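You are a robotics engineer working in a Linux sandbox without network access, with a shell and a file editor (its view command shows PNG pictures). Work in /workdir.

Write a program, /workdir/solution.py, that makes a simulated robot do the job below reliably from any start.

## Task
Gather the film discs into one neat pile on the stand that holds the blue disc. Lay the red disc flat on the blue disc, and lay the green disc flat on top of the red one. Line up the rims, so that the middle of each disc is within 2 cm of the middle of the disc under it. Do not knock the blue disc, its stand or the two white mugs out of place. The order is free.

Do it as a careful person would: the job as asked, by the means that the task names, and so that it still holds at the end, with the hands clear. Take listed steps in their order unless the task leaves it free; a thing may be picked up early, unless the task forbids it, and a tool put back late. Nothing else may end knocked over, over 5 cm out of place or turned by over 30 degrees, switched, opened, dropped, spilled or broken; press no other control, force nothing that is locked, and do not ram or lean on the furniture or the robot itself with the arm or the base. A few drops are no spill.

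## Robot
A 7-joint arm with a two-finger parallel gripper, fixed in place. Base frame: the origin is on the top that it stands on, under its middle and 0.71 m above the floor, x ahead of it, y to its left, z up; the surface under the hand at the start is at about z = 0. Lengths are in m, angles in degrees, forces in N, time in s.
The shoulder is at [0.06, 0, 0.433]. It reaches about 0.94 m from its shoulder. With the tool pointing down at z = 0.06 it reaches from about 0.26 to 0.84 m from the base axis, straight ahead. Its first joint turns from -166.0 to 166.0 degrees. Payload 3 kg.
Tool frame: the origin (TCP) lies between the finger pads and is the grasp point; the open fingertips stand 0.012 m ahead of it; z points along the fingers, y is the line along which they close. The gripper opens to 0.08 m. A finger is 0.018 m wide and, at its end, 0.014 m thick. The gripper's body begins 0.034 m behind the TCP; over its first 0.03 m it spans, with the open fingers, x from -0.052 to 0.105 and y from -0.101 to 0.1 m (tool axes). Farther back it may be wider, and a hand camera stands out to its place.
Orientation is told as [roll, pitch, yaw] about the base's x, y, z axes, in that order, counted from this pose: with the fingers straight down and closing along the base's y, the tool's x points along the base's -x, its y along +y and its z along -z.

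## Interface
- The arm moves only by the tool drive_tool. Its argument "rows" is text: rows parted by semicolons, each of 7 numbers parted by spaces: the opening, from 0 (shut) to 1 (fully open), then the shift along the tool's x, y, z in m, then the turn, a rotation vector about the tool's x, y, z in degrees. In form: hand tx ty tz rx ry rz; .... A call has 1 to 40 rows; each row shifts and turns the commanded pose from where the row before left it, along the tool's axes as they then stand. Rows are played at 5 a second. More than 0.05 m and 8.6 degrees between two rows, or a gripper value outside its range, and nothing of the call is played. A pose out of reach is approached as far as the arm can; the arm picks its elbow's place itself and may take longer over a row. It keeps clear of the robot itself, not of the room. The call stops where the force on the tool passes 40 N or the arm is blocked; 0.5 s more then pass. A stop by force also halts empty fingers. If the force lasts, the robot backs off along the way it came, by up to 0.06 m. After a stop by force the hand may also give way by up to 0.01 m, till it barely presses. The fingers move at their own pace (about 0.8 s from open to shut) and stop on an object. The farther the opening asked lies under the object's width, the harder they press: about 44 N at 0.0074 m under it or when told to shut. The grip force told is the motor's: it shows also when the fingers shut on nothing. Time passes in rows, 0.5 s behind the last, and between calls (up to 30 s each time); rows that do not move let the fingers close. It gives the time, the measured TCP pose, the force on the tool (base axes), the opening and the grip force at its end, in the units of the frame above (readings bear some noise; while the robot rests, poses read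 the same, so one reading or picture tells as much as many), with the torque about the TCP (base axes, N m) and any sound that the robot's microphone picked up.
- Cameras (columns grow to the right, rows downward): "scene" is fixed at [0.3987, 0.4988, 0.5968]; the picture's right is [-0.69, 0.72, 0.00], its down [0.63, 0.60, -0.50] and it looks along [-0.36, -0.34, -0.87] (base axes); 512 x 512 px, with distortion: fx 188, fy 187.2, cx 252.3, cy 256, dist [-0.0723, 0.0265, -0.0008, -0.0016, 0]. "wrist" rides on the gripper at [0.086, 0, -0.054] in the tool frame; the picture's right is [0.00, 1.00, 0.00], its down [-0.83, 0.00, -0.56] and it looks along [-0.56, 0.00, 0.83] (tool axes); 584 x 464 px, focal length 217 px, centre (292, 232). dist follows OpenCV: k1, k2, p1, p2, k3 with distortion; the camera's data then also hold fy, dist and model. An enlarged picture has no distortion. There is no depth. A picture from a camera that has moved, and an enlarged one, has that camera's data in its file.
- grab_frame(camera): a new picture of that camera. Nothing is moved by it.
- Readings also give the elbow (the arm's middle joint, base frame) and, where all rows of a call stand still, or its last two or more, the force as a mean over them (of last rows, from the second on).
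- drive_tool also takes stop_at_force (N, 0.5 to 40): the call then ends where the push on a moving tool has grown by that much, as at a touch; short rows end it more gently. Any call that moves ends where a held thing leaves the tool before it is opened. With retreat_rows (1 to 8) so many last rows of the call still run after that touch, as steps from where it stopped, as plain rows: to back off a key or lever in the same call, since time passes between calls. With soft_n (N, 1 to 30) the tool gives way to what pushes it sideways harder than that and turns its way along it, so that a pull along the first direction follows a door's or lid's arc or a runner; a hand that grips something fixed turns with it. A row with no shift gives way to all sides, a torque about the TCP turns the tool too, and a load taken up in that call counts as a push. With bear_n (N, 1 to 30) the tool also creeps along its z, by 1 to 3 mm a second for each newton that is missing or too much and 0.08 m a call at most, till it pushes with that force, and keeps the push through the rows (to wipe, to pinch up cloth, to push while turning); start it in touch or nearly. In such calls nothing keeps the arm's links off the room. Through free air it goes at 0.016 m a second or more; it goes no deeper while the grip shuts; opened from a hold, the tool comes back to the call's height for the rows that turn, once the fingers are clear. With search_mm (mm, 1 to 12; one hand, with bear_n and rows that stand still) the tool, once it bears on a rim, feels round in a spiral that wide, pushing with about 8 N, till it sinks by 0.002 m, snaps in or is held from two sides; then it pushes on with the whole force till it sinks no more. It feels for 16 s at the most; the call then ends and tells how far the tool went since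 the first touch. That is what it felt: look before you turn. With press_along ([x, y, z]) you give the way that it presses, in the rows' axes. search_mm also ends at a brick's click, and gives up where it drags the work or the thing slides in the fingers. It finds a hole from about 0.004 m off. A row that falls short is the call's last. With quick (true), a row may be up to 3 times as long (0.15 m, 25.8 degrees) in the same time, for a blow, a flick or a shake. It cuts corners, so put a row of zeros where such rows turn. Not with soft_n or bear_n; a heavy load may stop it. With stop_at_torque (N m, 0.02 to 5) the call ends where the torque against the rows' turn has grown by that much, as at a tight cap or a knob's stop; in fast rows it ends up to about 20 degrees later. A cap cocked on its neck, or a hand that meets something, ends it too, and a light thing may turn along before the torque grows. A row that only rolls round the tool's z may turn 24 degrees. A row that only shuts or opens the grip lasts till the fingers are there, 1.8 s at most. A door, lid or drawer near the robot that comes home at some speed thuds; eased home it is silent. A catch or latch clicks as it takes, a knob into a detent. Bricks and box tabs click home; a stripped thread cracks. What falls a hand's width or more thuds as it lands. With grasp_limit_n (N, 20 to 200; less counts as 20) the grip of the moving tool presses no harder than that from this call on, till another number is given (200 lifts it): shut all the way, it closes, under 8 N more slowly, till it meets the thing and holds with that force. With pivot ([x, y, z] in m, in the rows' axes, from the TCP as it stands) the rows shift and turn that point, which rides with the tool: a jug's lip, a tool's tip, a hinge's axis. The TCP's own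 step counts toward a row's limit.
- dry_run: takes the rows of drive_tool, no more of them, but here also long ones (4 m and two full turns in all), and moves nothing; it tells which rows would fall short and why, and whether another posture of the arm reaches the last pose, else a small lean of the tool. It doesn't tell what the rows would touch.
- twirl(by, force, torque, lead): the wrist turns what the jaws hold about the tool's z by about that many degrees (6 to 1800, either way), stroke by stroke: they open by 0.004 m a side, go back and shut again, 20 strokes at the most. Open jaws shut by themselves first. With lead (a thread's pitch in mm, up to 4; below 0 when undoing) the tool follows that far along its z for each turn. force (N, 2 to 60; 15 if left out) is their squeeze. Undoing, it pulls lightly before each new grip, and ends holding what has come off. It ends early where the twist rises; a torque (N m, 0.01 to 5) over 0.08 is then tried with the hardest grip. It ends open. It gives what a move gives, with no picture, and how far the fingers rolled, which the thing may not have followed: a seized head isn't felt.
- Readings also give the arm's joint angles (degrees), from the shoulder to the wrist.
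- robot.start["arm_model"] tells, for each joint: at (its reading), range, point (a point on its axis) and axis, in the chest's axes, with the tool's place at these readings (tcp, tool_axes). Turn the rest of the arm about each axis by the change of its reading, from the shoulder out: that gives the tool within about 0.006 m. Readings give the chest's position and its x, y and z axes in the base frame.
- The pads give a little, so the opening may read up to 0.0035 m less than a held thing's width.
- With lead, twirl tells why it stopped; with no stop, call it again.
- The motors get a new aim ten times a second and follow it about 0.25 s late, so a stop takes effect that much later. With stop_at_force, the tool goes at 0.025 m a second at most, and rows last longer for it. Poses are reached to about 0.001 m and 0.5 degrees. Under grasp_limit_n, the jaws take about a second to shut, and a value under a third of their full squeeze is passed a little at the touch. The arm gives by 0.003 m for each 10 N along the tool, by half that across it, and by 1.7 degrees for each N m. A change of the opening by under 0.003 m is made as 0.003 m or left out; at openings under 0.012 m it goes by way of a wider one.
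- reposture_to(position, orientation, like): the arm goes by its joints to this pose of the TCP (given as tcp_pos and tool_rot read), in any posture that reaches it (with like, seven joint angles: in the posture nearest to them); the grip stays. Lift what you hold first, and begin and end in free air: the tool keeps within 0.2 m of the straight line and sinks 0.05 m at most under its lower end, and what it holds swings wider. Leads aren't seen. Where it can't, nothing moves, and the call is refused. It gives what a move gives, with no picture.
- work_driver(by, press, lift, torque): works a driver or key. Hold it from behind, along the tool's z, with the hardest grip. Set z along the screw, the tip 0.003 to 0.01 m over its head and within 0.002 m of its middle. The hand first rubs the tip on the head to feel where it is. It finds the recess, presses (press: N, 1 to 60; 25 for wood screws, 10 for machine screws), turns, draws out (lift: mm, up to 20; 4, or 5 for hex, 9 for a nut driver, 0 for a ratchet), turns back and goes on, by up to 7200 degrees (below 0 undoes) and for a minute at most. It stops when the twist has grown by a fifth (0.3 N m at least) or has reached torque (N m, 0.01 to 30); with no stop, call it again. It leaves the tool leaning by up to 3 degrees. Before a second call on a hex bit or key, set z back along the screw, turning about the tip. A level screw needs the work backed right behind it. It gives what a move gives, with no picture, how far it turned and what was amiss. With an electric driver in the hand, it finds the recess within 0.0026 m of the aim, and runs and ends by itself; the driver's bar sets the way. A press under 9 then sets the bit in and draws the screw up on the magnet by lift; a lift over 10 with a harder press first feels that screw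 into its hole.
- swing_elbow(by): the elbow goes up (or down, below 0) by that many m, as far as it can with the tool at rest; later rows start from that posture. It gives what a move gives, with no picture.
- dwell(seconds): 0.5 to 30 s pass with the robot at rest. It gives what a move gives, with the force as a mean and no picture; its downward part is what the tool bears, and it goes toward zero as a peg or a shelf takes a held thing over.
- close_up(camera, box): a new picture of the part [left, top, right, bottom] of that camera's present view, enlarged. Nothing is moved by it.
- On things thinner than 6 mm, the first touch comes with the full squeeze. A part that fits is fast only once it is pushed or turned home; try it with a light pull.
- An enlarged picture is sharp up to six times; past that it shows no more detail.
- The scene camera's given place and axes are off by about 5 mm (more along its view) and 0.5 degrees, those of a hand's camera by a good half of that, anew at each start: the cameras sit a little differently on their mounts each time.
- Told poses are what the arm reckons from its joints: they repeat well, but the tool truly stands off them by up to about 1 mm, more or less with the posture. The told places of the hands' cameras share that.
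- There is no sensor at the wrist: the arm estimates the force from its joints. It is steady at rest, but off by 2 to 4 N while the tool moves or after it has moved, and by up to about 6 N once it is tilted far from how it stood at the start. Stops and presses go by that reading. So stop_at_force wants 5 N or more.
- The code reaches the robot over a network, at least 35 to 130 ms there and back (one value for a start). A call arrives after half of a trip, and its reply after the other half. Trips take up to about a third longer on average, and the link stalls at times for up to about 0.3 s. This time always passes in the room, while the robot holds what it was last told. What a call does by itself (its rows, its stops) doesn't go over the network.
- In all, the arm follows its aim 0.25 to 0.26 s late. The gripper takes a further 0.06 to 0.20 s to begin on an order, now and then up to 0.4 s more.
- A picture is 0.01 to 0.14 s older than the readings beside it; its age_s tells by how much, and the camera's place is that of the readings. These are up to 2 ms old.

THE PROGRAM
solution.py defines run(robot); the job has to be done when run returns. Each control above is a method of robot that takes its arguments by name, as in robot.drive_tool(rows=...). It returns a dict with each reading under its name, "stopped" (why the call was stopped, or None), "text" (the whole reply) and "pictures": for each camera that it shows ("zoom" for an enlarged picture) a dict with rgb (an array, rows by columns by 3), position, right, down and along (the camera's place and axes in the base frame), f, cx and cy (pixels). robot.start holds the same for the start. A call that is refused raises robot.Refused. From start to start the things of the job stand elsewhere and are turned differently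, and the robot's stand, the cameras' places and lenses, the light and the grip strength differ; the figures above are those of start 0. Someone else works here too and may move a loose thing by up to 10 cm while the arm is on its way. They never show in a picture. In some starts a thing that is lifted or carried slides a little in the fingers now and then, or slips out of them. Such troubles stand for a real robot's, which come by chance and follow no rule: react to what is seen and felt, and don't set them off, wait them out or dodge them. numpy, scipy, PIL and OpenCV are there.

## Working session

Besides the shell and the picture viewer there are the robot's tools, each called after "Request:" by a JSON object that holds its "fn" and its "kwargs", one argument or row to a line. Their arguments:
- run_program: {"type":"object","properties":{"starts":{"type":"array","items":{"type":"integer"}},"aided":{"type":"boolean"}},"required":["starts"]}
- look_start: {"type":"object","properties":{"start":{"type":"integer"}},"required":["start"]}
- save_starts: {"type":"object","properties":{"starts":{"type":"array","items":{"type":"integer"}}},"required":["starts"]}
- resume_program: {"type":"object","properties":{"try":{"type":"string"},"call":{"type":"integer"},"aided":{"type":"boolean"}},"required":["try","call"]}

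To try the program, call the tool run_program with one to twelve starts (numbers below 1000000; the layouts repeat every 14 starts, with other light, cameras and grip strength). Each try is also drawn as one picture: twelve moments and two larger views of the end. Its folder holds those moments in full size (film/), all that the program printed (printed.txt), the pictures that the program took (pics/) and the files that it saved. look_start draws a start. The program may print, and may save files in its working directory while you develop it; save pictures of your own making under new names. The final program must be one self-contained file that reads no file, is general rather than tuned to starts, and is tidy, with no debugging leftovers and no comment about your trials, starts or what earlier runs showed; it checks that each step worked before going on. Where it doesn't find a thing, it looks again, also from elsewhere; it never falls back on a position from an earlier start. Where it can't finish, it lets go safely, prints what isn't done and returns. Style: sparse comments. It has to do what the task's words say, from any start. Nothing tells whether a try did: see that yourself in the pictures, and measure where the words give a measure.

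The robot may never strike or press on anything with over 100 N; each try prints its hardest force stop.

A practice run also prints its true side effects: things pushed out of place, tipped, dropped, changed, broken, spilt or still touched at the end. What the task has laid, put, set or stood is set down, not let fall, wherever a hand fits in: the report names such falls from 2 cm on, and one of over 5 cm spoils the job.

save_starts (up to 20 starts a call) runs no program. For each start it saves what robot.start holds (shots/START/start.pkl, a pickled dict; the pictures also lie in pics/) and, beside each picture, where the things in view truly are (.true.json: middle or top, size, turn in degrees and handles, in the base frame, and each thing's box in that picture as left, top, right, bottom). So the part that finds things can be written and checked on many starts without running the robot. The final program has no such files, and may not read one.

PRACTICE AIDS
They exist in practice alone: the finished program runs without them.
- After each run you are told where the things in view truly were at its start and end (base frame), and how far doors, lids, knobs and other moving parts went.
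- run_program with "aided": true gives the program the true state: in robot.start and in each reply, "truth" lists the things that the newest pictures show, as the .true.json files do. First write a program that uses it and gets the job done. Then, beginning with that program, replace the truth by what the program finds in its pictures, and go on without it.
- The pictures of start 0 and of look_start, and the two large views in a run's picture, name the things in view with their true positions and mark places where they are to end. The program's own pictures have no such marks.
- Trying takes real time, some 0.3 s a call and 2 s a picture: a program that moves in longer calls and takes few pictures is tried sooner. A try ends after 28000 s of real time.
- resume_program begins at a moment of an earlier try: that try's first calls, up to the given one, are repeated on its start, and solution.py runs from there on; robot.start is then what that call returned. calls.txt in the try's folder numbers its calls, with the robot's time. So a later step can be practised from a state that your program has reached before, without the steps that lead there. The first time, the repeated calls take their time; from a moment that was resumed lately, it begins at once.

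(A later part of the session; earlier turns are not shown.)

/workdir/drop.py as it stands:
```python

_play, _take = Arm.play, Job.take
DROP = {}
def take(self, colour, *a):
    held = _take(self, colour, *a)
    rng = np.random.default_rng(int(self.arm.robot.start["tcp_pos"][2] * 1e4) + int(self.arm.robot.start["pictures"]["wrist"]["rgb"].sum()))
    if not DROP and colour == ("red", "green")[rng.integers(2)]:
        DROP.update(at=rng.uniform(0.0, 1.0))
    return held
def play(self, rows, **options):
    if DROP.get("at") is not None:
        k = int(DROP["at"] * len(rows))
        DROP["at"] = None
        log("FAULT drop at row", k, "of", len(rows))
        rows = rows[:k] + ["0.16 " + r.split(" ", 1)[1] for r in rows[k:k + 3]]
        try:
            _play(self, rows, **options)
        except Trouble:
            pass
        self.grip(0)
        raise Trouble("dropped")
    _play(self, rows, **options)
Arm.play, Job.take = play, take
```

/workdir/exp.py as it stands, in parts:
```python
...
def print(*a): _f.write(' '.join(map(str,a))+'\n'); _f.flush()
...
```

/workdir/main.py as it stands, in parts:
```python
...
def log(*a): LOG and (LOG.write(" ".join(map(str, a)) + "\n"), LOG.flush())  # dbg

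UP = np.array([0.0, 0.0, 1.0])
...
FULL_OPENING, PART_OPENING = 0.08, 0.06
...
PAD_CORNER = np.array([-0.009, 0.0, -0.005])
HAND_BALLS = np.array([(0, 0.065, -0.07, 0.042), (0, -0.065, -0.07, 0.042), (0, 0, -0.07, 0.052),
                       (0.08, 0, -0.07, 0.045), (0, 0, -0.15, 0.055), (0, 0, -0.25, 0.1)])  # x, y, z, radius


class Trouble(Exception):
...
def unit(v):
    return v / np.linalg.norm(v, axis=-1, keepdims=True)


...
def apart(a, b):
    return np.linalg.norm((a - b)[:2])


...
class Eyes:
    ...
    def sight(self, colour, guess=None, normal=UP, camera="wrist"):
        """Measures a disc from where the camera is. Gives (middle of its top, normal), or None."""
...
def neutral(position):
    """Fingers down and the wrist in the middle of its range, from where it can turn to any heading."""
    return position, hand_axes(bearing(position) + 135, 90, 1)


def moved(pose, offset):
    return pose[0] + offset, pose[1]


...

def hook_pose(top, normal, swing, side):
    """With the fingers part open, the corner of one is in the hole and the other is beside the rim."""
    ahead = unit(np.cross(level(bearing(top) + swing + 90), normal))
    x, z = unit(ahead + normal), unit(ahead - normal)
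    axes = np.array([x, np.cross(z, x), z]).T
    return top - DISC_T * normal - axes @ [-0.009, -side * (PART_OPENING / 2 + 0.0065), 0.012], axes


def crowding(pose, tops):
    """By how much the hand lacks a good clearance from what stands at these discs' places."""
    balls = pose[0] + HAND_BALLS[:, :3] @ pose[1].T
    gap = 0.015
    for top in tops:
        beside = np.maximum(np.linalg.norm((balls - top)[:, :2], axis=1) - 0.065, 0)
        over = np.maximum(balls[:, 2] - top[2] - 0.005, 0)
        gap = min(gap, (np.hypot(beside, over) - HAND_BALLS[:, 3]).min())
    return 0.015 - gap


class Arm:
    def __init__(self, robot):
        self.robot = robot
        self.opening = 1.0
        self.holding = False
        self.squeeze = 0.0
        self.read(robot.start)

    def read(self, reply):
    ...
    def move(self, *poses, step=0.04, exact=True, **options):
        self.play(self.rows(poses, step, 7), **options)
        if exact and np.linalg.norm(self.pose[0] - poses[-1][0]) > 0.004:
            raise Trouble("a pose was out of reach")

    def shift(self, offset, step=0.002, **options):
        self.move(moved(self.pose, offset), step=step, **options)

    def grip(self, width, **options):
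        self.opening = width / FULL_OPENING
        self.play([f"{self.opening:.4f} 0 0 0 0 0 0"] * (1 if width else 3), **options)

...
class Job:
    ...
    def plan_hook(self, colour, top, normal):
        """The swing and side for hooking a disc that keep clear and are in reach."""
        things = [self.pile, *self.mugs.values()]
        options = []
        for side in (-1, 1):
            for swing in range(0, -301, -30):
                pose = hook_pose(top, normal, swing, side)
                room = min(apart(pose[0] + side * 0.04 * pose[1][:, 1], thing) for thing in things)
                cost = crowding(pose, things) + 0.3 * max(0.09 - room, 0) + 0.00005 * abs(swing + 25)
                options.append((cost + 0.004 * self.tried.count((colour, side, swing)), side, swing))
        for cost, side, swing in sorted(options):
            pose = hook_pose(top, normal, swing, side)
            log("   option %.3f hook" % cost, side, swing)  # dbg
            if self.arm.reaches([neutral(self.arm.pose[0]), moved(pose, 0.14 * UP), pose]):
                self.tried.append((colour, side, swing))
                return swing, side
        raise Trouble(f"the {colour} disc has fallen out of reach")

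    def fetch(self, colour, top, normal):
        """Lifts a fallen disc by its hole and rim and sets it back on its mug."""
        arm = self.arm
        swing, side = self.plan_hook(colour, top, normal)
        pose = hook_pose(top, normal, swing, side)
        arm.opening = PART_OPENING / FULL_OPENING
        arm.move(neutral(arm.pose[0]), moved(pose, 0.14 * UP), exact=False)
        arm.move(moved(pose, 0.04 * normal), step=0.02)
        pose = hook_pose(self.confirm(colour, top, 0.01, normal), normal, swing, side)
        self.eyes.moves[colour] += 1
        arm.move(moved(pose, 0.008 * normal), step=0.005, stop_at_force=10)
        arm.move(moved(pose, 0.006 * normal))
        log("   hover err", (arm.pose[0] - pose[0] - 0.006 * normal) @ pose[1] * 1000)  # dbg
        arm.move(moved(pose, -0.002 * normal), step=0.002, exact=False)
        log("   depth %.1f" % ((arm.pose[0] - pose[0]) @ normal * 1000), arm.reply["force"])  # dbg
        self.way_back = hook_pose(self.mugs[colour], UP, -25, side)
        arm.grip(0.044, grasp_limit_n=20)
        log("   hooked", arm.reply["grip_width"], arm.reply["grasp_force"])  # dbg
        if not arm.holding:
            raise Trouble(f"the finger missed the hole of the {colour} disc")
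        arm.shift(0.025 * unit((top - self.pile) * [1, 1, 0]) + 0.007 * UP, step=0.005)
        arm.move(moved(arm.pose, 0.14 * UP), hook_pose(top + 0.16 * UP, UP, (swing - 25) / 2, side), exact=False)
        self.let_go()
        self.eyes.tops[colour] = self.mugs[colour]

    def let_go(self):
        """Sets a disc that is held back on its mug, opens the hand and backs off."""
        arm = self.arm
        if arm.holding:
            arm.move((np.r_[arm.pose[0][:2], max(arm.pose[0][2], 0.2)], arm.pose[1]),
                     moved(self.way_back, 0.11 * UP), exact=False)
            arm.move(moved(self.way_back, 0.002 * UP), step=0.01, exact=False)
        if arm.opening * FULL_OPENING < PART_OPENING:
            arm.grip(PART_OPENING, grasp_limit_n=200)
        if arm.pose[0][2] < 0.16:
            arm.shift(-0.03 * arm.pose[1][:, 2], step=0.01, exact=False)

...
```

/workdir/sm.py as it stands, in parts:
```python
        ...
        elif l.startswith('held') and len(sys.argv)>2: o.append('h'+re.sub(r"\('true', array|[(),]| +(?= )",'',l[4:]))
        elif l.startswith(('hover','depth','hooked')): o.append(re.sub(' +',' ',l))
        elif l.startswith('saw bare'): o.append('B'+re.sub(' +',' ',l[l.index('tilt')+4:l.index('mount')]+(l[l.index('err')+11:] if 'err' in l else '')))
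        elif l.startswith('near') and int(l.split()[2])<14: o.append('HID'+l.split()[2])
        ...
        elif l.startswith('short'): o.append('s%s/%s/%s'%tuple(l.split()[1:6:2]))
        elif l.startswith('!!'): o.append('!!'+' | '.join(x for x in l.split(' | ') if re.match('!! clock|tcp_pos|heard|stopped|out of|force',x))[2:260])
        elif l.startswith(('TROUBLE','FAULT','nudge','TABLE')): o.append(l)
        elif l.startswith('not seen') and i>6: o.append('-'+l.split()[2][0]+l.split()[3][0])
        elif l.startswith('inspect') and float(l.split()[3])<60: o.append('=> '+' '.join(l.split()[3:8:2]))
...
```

Request:
{"fn": "resume_program", "kwargs": {
  "try": "027_start52",
  "call": 30,
  "aided": true
}}

```text
start 52: the program ran to its end; ended at 265 s after 169 calls; force stops 1, the hardest at 40 N; side effects: none; picture: runs/037_start52/film.png
truly, at the start (base frame, m): film disc middle [0.036, 0.812, 0.096], turned -45.0 degrees; film disc middle [0.474, 0.587, 0.023], turned -45.0 degrees; film disc middle [0.551, 0.297, 0.096], turned -45.0 degrees; mug middle [0.049, 0.824, 0.048], turned 45.0 degrees
truly, at the end (base frame, m): film disc middle [0.244, 0.462, 0.001], turned -64.0 degrees; film disc middle [0.474, 0.587, 0.023], turned -45.0 degrees; film disc middle [0.551, 0.297, 0.096], turned -45.0 degrees; first disc stand middle [0.474, 0.587, 0.017], turned -45.0 degrees; mug middle [0.049, 0.824, 0.048], turned 45.0 degrees; mug middle [0.564, 0.31, 0.048], turned 45.0 degrees
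dy -4.0 dx 0.0 sw -20/-1 err y -0.2 x 0.2 z -0.8 abs z 1.2 F 2.5 | w 43.5 z 1.6 F 2.9 moved y 1.8 x 0.0
dy -3.0 dx 0.0 sw -20/-1 err y -0.2 x 0.5 z -0.9 abs z 1.1 F 2.5 | w 44.0 z 1.4 F 4.0 moved y -3.7 x 0.5
dy -2.0 dx 0.0 sw -20/-1 err y -0.0 x -0.1 z -1.0 abs z 1.1 F 2.4 the arm was stopped (stopped in row 1: the force on the tool passed its limit at
dy -1.0 dx 0.0 sw -20/-1 err y 0.2 x -0.7 z -1.0 abs z 1.1 F 3.1 | w 44.0 z 1.4 F 3.4 moved y 0.1 x 0.2
dy 0.0 dx 0.0 sw -20/-1 err y 0.4 x -0.1 z -0.8 abs z 1.2 F 2.6 | w 48.8 z 0.4 F -0.9 moved y 2.6 x -1.2
dy 1.0 dx 0.0 sw -20/-1 err y 0.8 x 0.6 z -0.5 abs z 1.6 F 3.5 | w 44.0 z 1.6 F 5.7 moved y 3.5 x -0.0
dy 2.0 dx 0.0 sw -20/-1 err y 0.2 x -0.4 z -0.9 abs z 1.2 F 5.2 | w 43.7 z 1.5 F 5.7 moved y 4.6 x 0.7
dy 3.0 dx 0.0 sw -20/-1 err y -0.1 x 0.3 z -0.1 abs z 1.9 F 2.8 | w 44.0 z 1.5 F 4.0 moved y 2.5 x 0.0
dy 0.0 dx -3.0 sw -20/-1 err y 0.0 x -0.1 z -2.1 abs z 0.3 F 3.2 | w 48.5 z 0.4 F 1.2 moved y 2.0 x -3.1
dy 0.0 dx -1.5 sw -20/-1 err y 0.1 x -0.5 z -1.8 abs z 0.3 F 3.4 | w 48.8 z 0.3 F 0.8 moved y 2.1 x -2.9
dy 0.0 dx 1.5 sw -20/-1 err y 0.5 x -0.3 z -1.0 abs z 1.1 F -2.2 | w 43.7 z 1.8 F 3.6 moved y 6.3 x 1.7
dy 0.0 dx 3.0 sw -20/-1 err y -0.3 x -0.1 z -0.7 abs z 1.5 F 4.4 | w 44.0 z 1.7 F 3.9 moved y -0.4 x 0.0
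```

```bash
cd /workdir && grep -n " 7[0-9]\.[0-9] s" runs/036_start2/calls.txt | tail -8; cat > solution.py <<'E'
def run(robot):
    r = robot.grab_frame(camera="scene")
    print(r["pictures"]["scene"]["position"], robot.start["tcp_pos"])
E
```

```text
76:76 74.6 s drive_tool
77:77 76.3 s drive_tool
78:78 76.4 s grab_frame
79:79 76.5 s close_up
80:80 78.9 s drive_tool
```

Request:
{"fn": "resume_program", "kwargs": {
  "try": "036_start2",
  "call": 80
}}

```text
start 2: the program ran to its end; ended at 79 s after 1 calls; force stops 0; side effects: disc tipped; disc is still touched; disc doesn't lie flat; disc doesn't lie flat; picture: runs/038_start2/film.png
truly, at the start (base frame, m): film disc middle [0.06, 0.626, 0.096], turned -45.0 degrees; film disc middle [0.438, 0.622, 0.023], turned -45.0 degrees; film disc middle [0.516, 0.332, 0.096], turned -45.0 degrees; mug middle [0.073, 0.638, 0.048], turned 45.0 degrees
truly, at the end (base frame, m): film disc middle [0.485, 0.608, 0.027], turned -80.0 degrees; film disc middle [0.44, 0.622, 0.023], turned -55.0 degrees; film disc middle [0.498, 0.348, 0.109], turned -46.0 degrees; first disc stand middle [0.438, 0.622, 0.017], turned -45.0 degrees
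[0.3989 0.6482 0.597 ] [0.5183, 0.5875, 0.0462]
```

View /workdir/runs/038_start2/film.png

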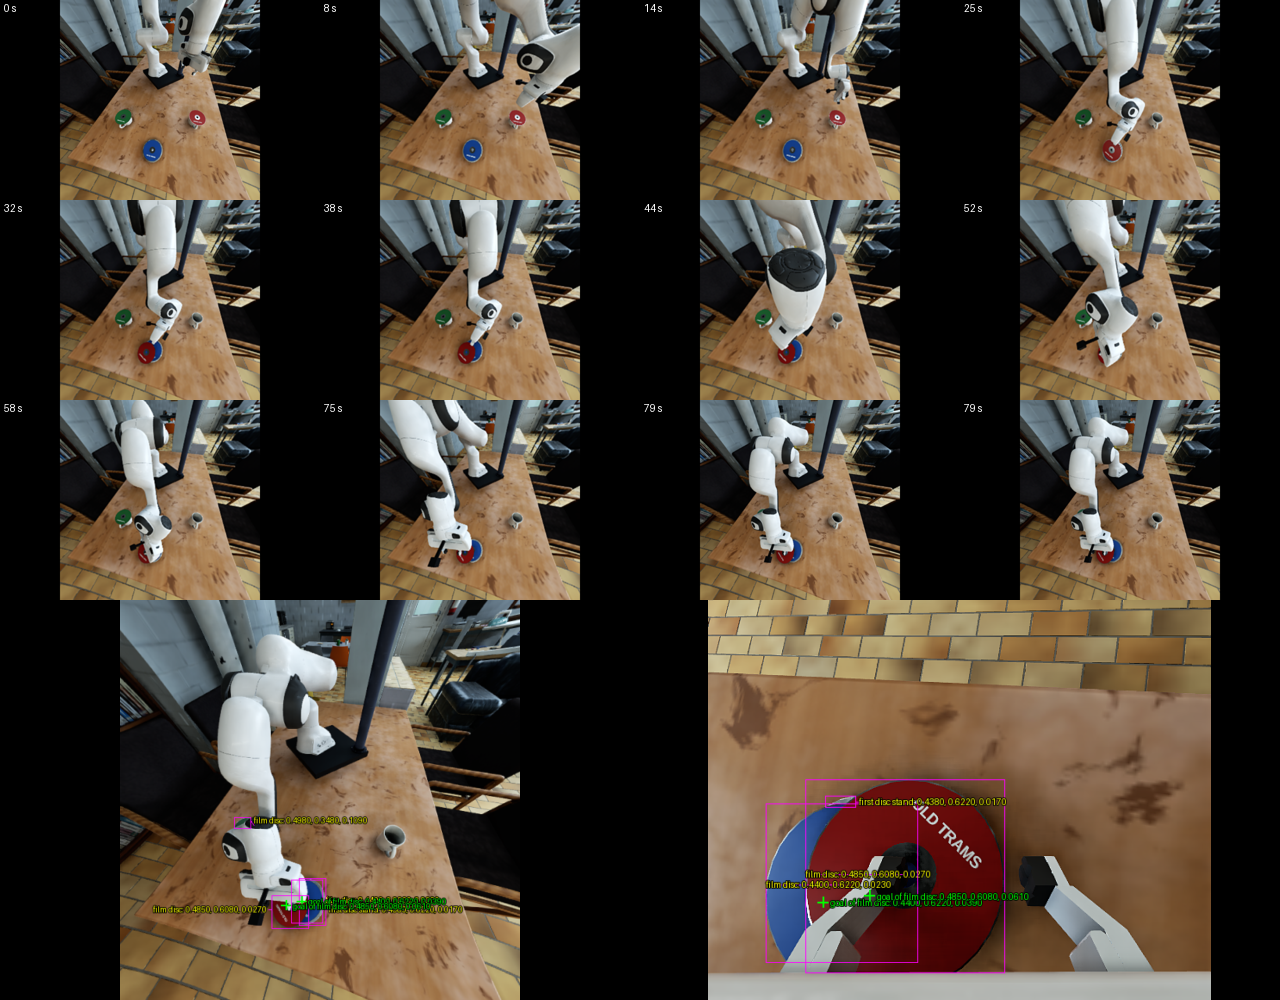

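```bash
cd /workdir && python - <<'E'
s=open('main.py').read()
s=s.replace('''HAND_BALLS = np.array([(0, 0.065, -0.07, 0.042), (0, -0.065, -0.07, 0.042), (0, 0, -0.07, 0.052),
                       (0.08, 0, -0.07, 0.045), (0, 0, -0.15, 0.055), (0, 0, -0.25, 0.1)])  # x, y, z, radius
''','''HAND_BALLS = [(0, 0.065, -0.07, 0.042), (0, -0.065, -0.07, 0.042), (0, 0, -0.07, 0.052),
              (0.08, 0, -0.07, 0.045), (0, 0, -0.15, 0.055)]  # x, y, z in the tool frame, and radius
''')
a=s.index('def crowding('); b=s.index('class Arm:')
s=s[:a]+'''def crowding(pose, tops, wrist_radius=0.1):
    """By how much the hand lacks a good clearance from what stands at these discs' places."""
    balls = np.array(HAND_BALLS + [(0, 0, -0.25, wrist_radius)])
    centres = pose[0] + balls[:, :3] @ pose[1].T
    gap = 0.015
    for top in tops:
        beside = np.maximum(np.linalg.norm((centres - top)[:, :2], axis=1) - 0.065, 0)
        over = np.maximum(centres[:, 2] - top[2] - 0.005, 0)
        gap = min(gap, (np.hypot(beside, over) - balls[:, 3]).min())
    return 0.015 - gap


'''+s[b:]
s=s.replace("for swing in range(0, -301, -30):","for swing in (0, -30, -60, -90, -120, -270, -300):")
s=s.replace("cost = crowding(pose, things) + 0.3","cost = crowding(pose, things, 0.155) + 0.3")
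a=s.index('    def fetch('); b=s.index('    def let_go(')
s=s[:a]+'''    def feel_for_hole(self, pose, normal, side):
        """Dabs the finger across the hole, which is hardly wider, till it sinks in."""
        arm, highest = self.arm, -np.inf
        for aside in (0.003, 0, 0.0007, -0.0007, 0.0014, -0.0014, 0.0021, -0.0021, 0):
            spot = moved(pose, aside * pose[1][:, 1])
            arm.move(moved(spot, 0.008 * normal), step=0.005, exact=False)
            arm.move(moved(spot, -0.002 * normal), step=0.002, exact=False)
            height = (arm.pose[0] + arm.pose[1] @ hook_corner(side)) @ normal
            log("   depth %.1f:%.1f/%.0f" % ((arm.pose[0] + arm.pose[1] @ hook_corner(side) - pose[0] - pose[1] @ hook_corner(side)) @ pose[1][:, 1] * 1000, (height - (pose[0] + pose[1] @ hook_corner(side)) @ normal) * 1000, arm.reply["force"][2]))  # dbg
            if height < highest - 0.0008:
                return
            highest = max(highest, height)

    def fetch(self, colour, top, normal):
        """Lifts a fallen disc by its hole and rim and sets it back on its mug."""
        arm = self.arm
        swing, side = self.plan_hook(colour, top, normal)
        pose = hook_pose(top, normal, swing, side)
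        arm.opening = PART_OPENING / FULL_OPENING
        arm.move(neutral(arm.pose[0]), moved(pose, 0.14 * UP), exact=False)
        arm.move(moved(pose, 0.04 * normal), step=0.02)
        fit = self.eyes.sight(colour, top, normal)  # the fingers may hide too much of it
        if fit and apart(fit[0], top) > 0.01:
            raise Trouble(f"the {colour} disc was no longer in its place")
        pose = hook_pose(fit[0] if fit else top, normal, swing, side)
        self.eyes.moves[colour] += 1
        arm.move(moved(pose, 0.008 * normal), step=0.005, stop_at_force=10)
        self.feel_for_hole(pose, normal, side)
        self.way_back = hook_pose(self.mugs[colour], UP, -25, side)
        arm.grip(0.044, grasp_limit_n=20)
        log("   hooked", arm.reply["grip_width"], arm.reply["grasp_force"])  # dbg
        if not arm.holding:
            raise Trouble(f"the finger missed the hole of the {colour} disc")
        arm.shift(0.025 * unit((top - self.pile) * [1, 1, 0]) + 0.007 * UP, step=0.005)
        arm.shift(0.16 * UP, step=0.02, exact=False)
        if swing < -180:
            arm.move(neutral(arm.pose[0]), exact=False)
        self.let_go()
        self.eyes.tops[colour] = self.mugs[colour]

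'''+s[b:]
s=s.replace('''def hook_pose(top, normal, swing, side):
    """With the fingers part open, the corner of one is in the hole and the other is beside the rim."""''','''def hook_corner(side):
    return np.array([-0.009, -side * (PART_OPENING / 2 + 0.0065), 0.012])


def hook_pose(top, normal, swing, side):
    """With the fingers part open, the corner of one is in the hole and the other is beside the rim."""''')
s=s.replace("axes @ [-0.009, -side * (PART_OPENING / 2 + 0.0065), 0.012], axes","axes @ hook_corner(side), axes")
s=s.replace('''moved(self.way_back, 0.11 * UP), exact=False)
''','''moved(self.way_back, 0.11 * UP), step=0.02, exact=False)
''')
open('main.py','w').write(s)
s=open('sm.py').read()
s=s.replace("elif l.startswith(('hover','depth','hooked')): o.append(re.sub(' +',' ',l))","elif l.startswith(('hover','depth','hooked')): o.append(re.sub(' +',' ',l).replace('depth ','d'))")
s=s.replace("o.append('B'+re.sub(' +',' ',l[l.index('tilt')+4:l.index('mount')]+(l[l.index('err')+11:] if 'err' in l else '')))","o.append('B')")
s=s.replace("o.append(l)\n        elif l.startswith('not seen')","o.append(l[:60])\n        elif l.startswith('not seen')")
s=s.replace("if re.match('!! clock|tcp_pos|heard|stopped|out of|force',x))[2:260]","if re.match('!! clock|tcp_pos|heard|stopped|out of',x))[2:130]")
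open('sm.py','w').write(s)
E
cat main.py drop.py > solution.py
```

```text
(no output)
```

Request:
{"fn": "run_program", "kwargs": {
  "starts": [0,1,2,3,4,5,8,10],
  "aided": true
}}

```text
start 0: the program ran to its end; ended at 324 s after 274 calls; force stops 3, the hardest at 58 N; side effects: disc tipped; disc was pushed out of place; disc was dropped, not set down; film disc was let fall 5 cm into its place; picture: runs/039_start0/film.png
truly, at the start (base frame, m): film disc middle [0.039, 0.535, 0.096], turned -45.0 degrees; film disc middle [0.438, 0.552, 0.023], turned -45.0 degrees; film disc middle [0.516, 0.262, 0.096], turned -45.0 degrees; mug middle [0.052, 0.547, 0.048], turned 45.0 degrees
truly, at the end (base frame, m): film disc middle [0.252, 0.3, 0.001], turned 64.0 degrees; film disc middle [0.414, 0.504, 0.016], turned -47.0 degrees; film disc middle [0.426, 0.316, 0.001], turned 25.0 degrees; mug middle [0.544, 0.257, 0.048], turned 39.0 degrees; first disc stand middle [0.439, 0.561, 0.017], turned -45.0 degrees
Not done: the green disc on the red one (the arm was stopped (stopped in row 1: the force on the tool passed its limit at 58 N (the readings are from after the stop); the commanded pose is now the measured one)).

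start 1: the program ran to its end; ended at 251 s after 260 calls; force stops 0; side effects: none; picture: runs/039_start1/film.png
truly, at the start (base frame, m): film disc middle [0.038, 0.74, 0.096], turned -45.0 degrees; film disc middle [0.438, 0.552, 0.023], turned -45.0 degrees; film disc middle [0.516, 0.262, 0.096], turned -45.0 degrees; first disc stand middle [0.438, 0.552, 0.017], turned -45.0 degrees; mug middle [0.529, 0.274, 0.048], turned 45.0 degrees; mug middle [0.051, 0.752, 0.048], turned 45.0 degrees
truly, at the end (base frame, m): film disc middle [0.436, 0.552, 0.024], turned -83.0 degrees; film disc middle [0.438, 0.552, 0.023], turned -47.0 degrees; film disc middle [0.435, 0.552, 0.026], turned 116.0 degrees; first disc stand middle [0.437, 0.552, 0.017], turned -45.0 degrees; mug middle [0.529, 0.275, 0.048], turned 44.0 degrees
The red and the green disc lie flat on the blue one.

start 2: the program ran to its end; ended at 170 s after 181 calls; force stops 1, the hardest at 41 N; side effects: none; picture: runs/039_start2/film.png
truly, at the start (base frame, m): film disc middle [0.06, 0.626, 0.096], turned -45.0 degrees; film disc middle [0.438, 0.622, 0.023], turned -45.0 degrees; film disc middle [0.516, 0.332, 0.096], turned -45.0 degrees; mug middle [0.073, 0.638, 0.048], turned 45.0 degrees
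truly, at the end (base frame, m): film disc middle [0.437, 0.623, 0.024], turned -64.0 degrees; film disc middle [0.439, 0.623, 0.023], turned -45.0 degrees; film disc middle [0.437, 0.624, 0.026], turned 165.0 degrees; first disc stand middle [0.438, 0.622, 0.017], turned -45.0 degrees; mug middle [0.529, 0.345, 0.048], turned 45.0 degrees; mug middle [0.073, 0.638, 0.048], turned 45.0 degrees
The red and the green disc lie flat on the blue one.

start 3: the program ran to its end; ended at 190 s after 156 calls; force stops 2, the hardest at 44 N; side effects: disc tipped; disc was pushed out of place; disc was dropped, not set down; film disc was let fall 18 cm into its place; picture: runs/039_start3/film.png
truly, at the start (base frame, m): film disc middle [0.206, 0.643, 0.096], turned -45.0 degrees; film disc middle [0.438, 0.622, 0.023], turned -45.0 degrees; film disc middle [0.516, 0.332, 0.096], turned -45.0 degrees; mug middle [0.529, 0.345, 0.048], turned 45.0 degrees; first disc stand middle [0.438, 0.622, 0.017], turned -45.0 degrees; mug middle [0.218, 0.655, 0.048], turned 45.0 degrees
truly, at the end (base frame, m): film disc middle [0.388, 0.729, 0.004], turned -46.0 degrees; film disc middle [0.453, 0.678, 0.005], turned -60.0 degrees; film disc middle [0.516, 0.332, 0.096], turned -45.0 degrees; first disc stand middle [0.414, 0.582, 0.017], turned -46.0 degrees; mug middle [0.218, 0.655, 0.048], turned 45.0 degrees; mug middle [0.529, 0.345, 0.048], turned 45.0 degrees
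Not done: the red disc on the blue one and the green disc on the red one (the arm was stopped (stopped in row 13: the held thing left the tool; the commanded pose is now the measured one)).

start 4: the program ran to its end; ended at 167 s after 179 calls; force stops 0; side effects: none; picture: runs/039_start4/film.png
truly, at the start (base frame, m): film disc middle [0.175, 0.6, 0.096], turned -45.0 degrees; film disc middle [0.544, 0.587, 0.023], turned -45.0 degrees; film disc middle [0.622, 0.297, 0.096], turned -45.0 degrees; mug middle [0.635, 0.31, 0.048], turned 45.0 degrees
truly, at the end (base frame, m): film disc middle [0.544, 0.588, 0.024], turned -56.0 degrees; film disc middle [0.544, 0.587, 0.023], turned -45.0 degrees; film disc middle [0.544, 0.588, 0.026], turned -50.0 degrees; first disc stand middle [0.544, 0.587, 0.017], turned -45.0 degrees; mug middle [0.635, 0.311, 0.048], turned 45.0 degrees; mug middle [0.188, 0.612, 0.048], turned 45.0 degrees
The red and the green disc lie flat on the blue one.

start 5: the program ran to its end; ended at 243 s after 235 calls; force stops 1, the hardest at 50 N; side effects: none; picture: runs/039_start5/film.png
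truly, at the start (base frame, m): film disc middle [0.061, 0.485, 0.096], turned -45.0 degrees; film disc middle [0.474, 0.516, 0.023], turned -45.0 degrees; film disc middle [0.551, 0.226, 0.096], turned -45.0 degrees; mug middle [0.073, 0.498, 0.048], turned 45.0 degrees
truly, at the end (base frame, m): film disc middle [0.472, 0.522, 0.024], turned -58.0 degrees; film disc middle [0.473, 0.521, 0.023], turned -45.0 degrees; film disc middle [0.47, 0.521, 0.026], turned -172.0 degrees; first disc stand middle [0.472, 0.521, 0.017], turned -45.0 degrees; mug middle [0.564, 0.24, 0.048], turned 45.0 degrees; mug middle [0.073, 0.498, 0.048], turned 45.0 degrees
The red and the green disc lie flat on the blue one.

start 8: the program ran to its end; ended at 119 s after 117 calls; force stops 0; side effects: disc was dropped, not set down; film disc was let fall 15 cm into its place; picture: runs/039_start8/film.png
truly, at the start (base frame, m): film disc middle [0.246, 0.603, 0.096], turned -45.0 degrees; film disc middle [0.474, 0.587, 0.023], turned -45.0 degrees; film disc middle [0.551, 0.297, 0.096], turned -45.0 degrees; mug middle [0.564, 0.31, 0.048], turned 45.0 degrees
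truly, at the end (base frame, m): film disc middle [0.472, 0.583, 0.024], turned -45.0 degrees; film disc middle [0.472, 0.583, 0.023], turned -47.0 degrees; film disc middle [0.473, 0.585, 0.026], turned -17.0 degrees; first disc stand middle [0.473, 0.585, 0.017], turned -45.0 degrees; mug middle [0.258, 0.615, 0.048], turned 45.0 degrees; mug middle [0.564, 0.31, 0.048], turned 45.0 degrees
The red and the green disc lie flat on the blue one.

start 10: the program ran to its end; ended at 136 s after 308 calls; force stops 0; side effects: disc tipped; disc was pushed out of place; picture: runs/039_start10/film.png
truly, at the start (base frame, m): film disc middle [0.036, 0.812, 0.096], turned -45.0 degrees; film disc middle [0.474, 0.587, 0.023], turned -45.0 degrees; film disc middle [0.551, 0.297, 0.096], turned -45.0 degrees; mug middle [0.564, 0.31, 0.048], turned 45.0 degrees; first disc stand middle [0.474, 0.587, 0.017], turned -45.0 degrees
truly, at the end (base frame, m): film disc middle [0.53, 0.731, 0.001], turned -58.0 degrees; film disc middle [0.452, 0.636, 0.018], turned -75.0 degrees; film disc middle [0.551, 0.297, 0.096], turned -45.0 degrees; first disc stand middle [0.473, 0.587, 0.017], turned -45.0 degrees
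Not done: the red disc on the blue one and the green disc on the red one (the red disc has fallen out of reach).
```

```bash
cd /workdir && python sm.py 039 | cut -c1-450 | head -c 9000
```

```text
039_start0 
   opt 0.004 -1 -45 -35 [] held:52/0/29 loose:50/0/27 back:51/-0/27 open:52/0/15 s6.9/0.1/15.7 push:58/1/15 open:58/0/10 s-0.0/0.6/10.2 down:60/1/5 out:60/0/0 => 0.7 0.1 0.7 
   opt 0.004 -1 -45 -35 [] FAULT drop at row 3 of 7 !! clock: 61.6 | tcp_pos: [0.4047, 0.4987, 0.2132] | heard: thud TROUBLE dropped -gw -gw B B => -27.5 0.3 132.5 
   opt 0.023 hook 1 -60 B d1.9:2.4/8 d-1.4:2.6/8 d-0.7:2.5/8 d-2.6:2.2/7 d0.9:2.5/8 d-2.6:2.6/7 d1.4:2.2/8 d-3.0:2.5/8 d-0.6:2.5/7 hooked 0.0452 3.5 TROUBLE the finger missed the hole of the green disc B => -27.4 0.3 129.5 
   opt 0.027 hook -1 0 B !! clock: 127.3 | tcp_pos: [0.4685, 0.4581, 0.0208] | stopped in row 5: the force on the tool passed its limit at 40 N (the readin TROUBLE the arm was stopped (stopped in row 5: the force on  B => -27.5 0.2 129.8 
   opt 0.028 hook 1 -90 B d2.7:2.2/10 d-1.2:2.0/8 d0.2:1.9/9 d-1.1:2.1/9 d0.7:2.1/7 d-2.6:2.2/9 d0.9:2.2/9 d-4.0:2.2/9 d-1.0:2.2/9 hooked 0.0445 0.6 TROUBLE the finger missed the hole of the green disc B => -27.3 0.1 126.3 
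   opt 0.029 hook -1 -120 B d2.5:1.5/8 d0.1:1.8/7 d-0.4:1.6/8 d-0.9:1.4/8 d0.9:1.7/4 d-2.0:2.2/8 d1.5:1.9/7 d-2.4:2.2/7 d-1.0:2.1/8 hooked 0.0449 2.4 TROUBLE the finger missed the hole of the green disc B => -27.3 0.2 124.3 
   opt 0.030 hook 1 -60 B d1.6:1.5/8 d-0.0:2.2/8 d-0.1:2.1/8 d-1.7:2.1/8 d1.2:1.3/8 hooked 0.0514 17.3 !! clock: 240.8 | tcp_pos: [0.4882, 0.3997, 0.0174] | stopped in row 4: the force on the tool passed its limit at 40 N (the readin TROUBLE the arm was stopped (stopped in row 4: the force on  B => -27.2 0.1 132.8 
   opt 0.030 hook 1 -90 B d1.3:2.7/10 d-0.8:2.5/8 d-0.5:2.4/8 d-2.0:1.4/7 hooked 0.0485 21.3 B 
   opt 0.004 1 45 -35 [] -rw -rw -rw -rw TROUBLE the red disc was not found lying on the stand !! clock: 318.9 | tcp_pos: [0.4727, 0.2757, 0.1255] | stopped in row 1: the force on the tool passed its limit at 58 N (the readin
039_start1 
   opt 0.001 -1 -45 -45 [] HID1 HID1 HID3 held:54/-1/31 loose:54/-0/27 back:54/-0/27 open:61/1/0 open:61/1/0 down:61/1/0 out:61/1/0 => 0.2 0.2 0.5 
   opt 0.001 -1 -45 -45 [] FAULT drop at row 5 of 7 TROUBLE dropped -gw -gw B B => -13.4 13.0 111.2 
   opt 0.005 hook 1 -60 B d2.1:-1.5/5 d-0.2:-2.2/2 d0.6:-1.4/5 d-1.6:-0.9/4 d1.3:-0.9/2 d-1.7:-0.9/1 d1.7:-1.4/4 d-2.3:-1.4/4 d0.1:-1.1/-0 hooked 0.0509 17.5 !! clock: 103.1 | tcp_pos: [0.5475, 0.4472, 0.1722] | heard: thud | stopped in row 8: the held thing left the tool; the commanded  TROUBLE the arm was stopped (stopped in row 8: the held thin B => -27.5 0.6 134.0 
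   opt 0.012 hook 1 -270 B d4.1:1.9/9 d0.5:1.0/5 hooked 0.0486 17.4 !! clock: 134.0 | tcp_pos: [0.6015, 0.4972, 0.1793] | stopped in row 20: the held thing left the tool; the commanded pose is now t TROUBLE the arm was stopped (stopped in row 20: the held thi B B => -27.8 0.7 211.4 
   opt 0.012 hook 1 -90 B d1.3:2.7/13 d-2.7:2.7/9 d-2.7:2.6/11 d-1.1:1.8/10 hooked 0.0486 17.8 !! clock: 158.9 | tcp_pos: [0.6203, 0.4933, 0.0165] | stopped in row 2: the held thing left the tool; the commanded pose is now th TROUBLE the arm was stopped (stopped in row 2: the held thin B => -27.7 0.7 217.3 
   opt 0.013 hook -1 -30 B d2.6:2.2/8 d0.1:2.1/10 d0.2:2.5/9 d-1.1:2.4/8 d1.2:2.3/8 d-1.7:1.2/7 hooked 0.0483 17.8 B 
   opt 0.001 1 45 -45 [] held:51/0/29 loose:52/0/26 back:51/1/26 open:52/0/15 s5.3/-0.8/15.5 push:57/0/15 open:57/0/10 s0.4/-0.5/10.2 down:58/0/5 out:58/0/0 => 0.9 0.2 1.2
039_start2 
   opt 0.004 -1 -45 -35 [] held:53/-0/29 loose:53/0/27 back:53/0/27 open:53/-0/16 s5.7/-0.6/16.2 push:59/1/16 open:59/1/11 s-0.4/0.4/10.8 down:61/1/0 out:61/1/0 => 0.4 0.1 0.1 
   opt 0.004 -1 -45 -35 [] FAULT drop at row 5 of 7 TROUBLE dropped -gw -gw B B => -11.4 15.0 92.2 
   opt 0.002 hook 1 -60 B d2.6:3.7/16 d1.7:2.8/23 !! clock: 86.6 | tcp_pos: [0.4545, 0.4899, 0.0231] | stopped in row 1: the force on the tool passed its limit at 41 N (the reading TROUBLE the arm was stopped (stopped in row 1: the force on  B => -11.1 14.8 91.9 
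   opt 0.004 hook 1 -90 B d2.5:0.1/3 d0.3:-0.8/1 hooked 0.0486 18.8 B 
   opt 0.004 1 45 -35 [] held:52/1/29 loose:52/2/27 back:52/1/27 open:52/1/16 s5.8/-0.3/16.7 push:57/1/16 open:57/2/11 s-0.5/-0.3/11.4 down:59/1/4 out:60/2/0 => -0.0 0.1 0.4
039_start3 
   opt 0.007 -1 -45 -25 [] FAULT drop at row 4 of 6 !! clock: 19.8 | tcp_pos: [0.4017, 0.5977, 0.206] | heard: thud TROUBLE dropped -rw -rw B B => -9.5 11.6 116.3 
   opt 0.007 hook 1 0 B d3.1:-1.8/2 d-0.0:-1.9/-1 d1.2:-2.3/1 d-1.3:-1.7/0 d1.1:-2.0/1 d-1.2:-1.9/1 d1.7:-2.9/1 hooked 0.0442 0.0 TROUBLE the finger missed the hole of the red disc B => -19.5 2.8 117.2 
   opt 0.029 hook 1 0 B d3.1:5.2/11 d0.0:1.9/14 hooked 0.0442 0.0 TROUBLE the finger missed the hole of the red disc B => -23.1 0.7 118.4 
   opt 0.040 hook 1 0 -bw d3.1:7.8/24 !! clock: 120.7 | tcp_pos: [0.4763, 0.7233, 0.0201] | stopped in row 6: the force on the tool passed its limit at 44 N (the readin TROUBLE the arm was stopped (stopped in row 6: the force on  B => -23.0 0.7 118.9 
   opt 0.044 hook 1 0 B d3.9:6.4/19 d1.0:5.6/31 !! clock: 149.9 | tcp_pos: [0.473, 0.7242, 0.0207] | stopped in row 5: the force on the tool passed its limit at 44 N (the reading TROUBLE the arm was stopped (stopped in row 5: the force on  B => -23.0 1.3 116.8 
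   opt 0.049 hook 1 0 B d2.8:3.2/10 d-0.8:1.6/7 hooked 0.0485 20.6 !! clock: 180.5 | tcp_pos: [0.4669, 0.7399, 0.0178] | out of reach, approached as far as the arm can: row 6 (row 6: joint 2 at its TROUBLE a pose was out of reach !! clock: 183.6 | tcp_pos: [0.4263, 0.7183, 0.2032] | stopped in row 13: the held thing left the tool; the commanded pose is now t
039_start4 
   opt 0.007 -1 -45 -25 [] held:53/-1/29 loose:53/-1/28 back:53/-1/28 open:52/-1/17 s5.7/-0.7/17.0 push:58/-0/17 open:58/0/12 s0.1/-0.0/11.7 down:60/0/4 out:60/1/0 => 0.3 0.1 0.5 
   opt 0.007 -1 -45 -25 [] FAULT drop at row 0 of 7 TROUBLE dropped -gw -gw B B => -27.3 0.3 189.5 
   opt 0.000 hook -1 -30 B d3.6:2.1/11 d-0.1:2.1/11 d0.2:2.0/11 d-0.8:1.9/13 d1.6:2.0/12 d-2.3:1.4/9 d1.8:2.4/9 d-2.3:2.5/14 d-0.7:1.4/11 hooked 0.0485 20.9 B 
   opt 0.007 1 45 -25 [] held:52/0/29 loose:53/-0/26 back:52/-0/27 open:53/-0/16 s6.0/-1.0/16.1 push:59/0/16 open:59/0/11 s-0.2/-0.1/11.0 down:60/0/4 out:60/1/0 => 1.0 0.1 0.8
039_start5 
   opt 0.008 -1 -65 -35 [] held:52/0/29 loose:51/-0/27 back:51/-0/27 open:51/-0/16 s5.7/-1.0/16.3 push:58/1/16 open:59/1/11 s-1.1/-0.2/11.3 down:60/1/5 out:61/-0/0 => 0.2 0.1 1.8 
   opt 0.006 -1 -45 -35 [] FAULT drop at row 4 of 7 !! clock: 66.4 | tcp_pos: [0.4313, 0.5053, 0.2105] | heard: thud TROUBLE dropped -gw -gw B B => -26.6 0.1 139.9 
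   opt 0.018 hook -1 0 B d3.5:2.5/10 d0.2:2.7/12 d0.7:2.2/12 d-0.2:2.6/11 d0.9:2.1/14 d-1.5:2.5/12 d1.9:2.3/10 d-1.7:2.5/12 d0.1:2.2/12 !! clock: 110.7 | tcp_pos: [0.505, 0.4167, 0.0161] | stopped in row 1: the force on the tool passed its limit at 50 N (the reading TROUBLE the arm was stopped (stopped in row 1: the force on  B => -26.7 0.1 145.7 
   opt 0.017 hook 1 -60 B d2.4:2.9/12 d-1.3:1.7/9 hooked 0.0509 15.3 !! clock: 138.2 | tcp_pos: [0.5287, 0.331, 0.0177] | stopped in row 6: the held thing left the tool; the commanded pose is now the TROUBLE the arm was stopped (stopped in row 6: the held thin B => -26.7 0.0 161.3 
   opt 0.013 hook 1 -90 B d1.4:1.9/10 d0.0:1.9/7 d0.3:2.0/7 d-1.0:1.8/10 d-0.7:1.8/7 d-3.6:2.6/8 d0.4:1.8/8 d-1.8:1.9/7 d-1.2:1.7/6 hooked 0.0498 15.7 B 
   opt 0.006 1 45 -35 [] held:51/-1/29 loose:51/-0/27 back:51/-0/27 open:51/-0/16 s4.9/-2.5/16.4 push:56/2/16 open:56/1/11 s0.7/-0.7/11.3 down:57/1/5 out:58/1/0 => 0.7 0.2 1.6
039_start8 
   opt 0.007 -1 -45 -25 [] held:52/-1/29 loose:53/-0/26 back:53/-0/26 open:52/-0/16 s5.0/-0.2/15.8 push:57/0/16 open:57/0/11 s0.1/-0.3/10.8 down:59/0/5 out:60/0/0 => -0.1 0.0 1.1 
   opt 0.007 -1 -45 -25 [] FAULT drop at row 4 of 7 !! clock: 58.0 | tcp_pos: [0.4334, 0.5638, 0.2106] | heard: thud TROUBLE dropped => 5.2 8.9 23.0 nudge lean 24 outward 18 => 7.8 8.6 4.6 nudge lean 12 outward 5 => 0.8 0.2 2.2
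039_start10 
   opt 0.001 -1 -45 -45 [174] FAULT drop at row 10 of 12 TROUBLE dropped -rw -rw -bw -rs -bs -rw -bw -rw -bw -rw B B => -10.2 12.5 111.0 
   opt 0.005 hook -1 0 B d2.2:-1.0/3 d0.4:-1.8/2 hooked 0.0487 16.6 !! clock: 63.0 | tcp_pos: [0.4949, 0.7292, 0.0283] | stopped in row 6: the held thing left the tool; the commanded pose is now the TROUBLE the arm was stopped (stopped in row 6: the held thin !! clock: 70.5 | tcp_pos: [0.4751, 0.7059, 0.2651] | out of reach, approached as far as the arm can: row 22 (row 22: the arm is st B => -17.4 5.8 132.6 
   opt 0.011 hook -1 0 B d3.4:0.3/5 d0.1:0.5/4 d1.1:-0.6/-1 hooked 0.0444 0.0 TROUBLE the finger missed the hole of the red disc !! clock: 99.8 | tcp_pos: [0.4715, 0.7011, 0.267] | out of reach, approached as far as the arm can: row 24 (row 24: the arm is str !! clock: 100.7 | tcp_pos: [0.4759, 0.6966, 0.2597] | out of reach, approached as far as the arm can: row 2 (row 2: the arm is str B => -25.3 0.4 157.1 
   opt 0.038 hook -1 -270 TROUBLE the red dis
```

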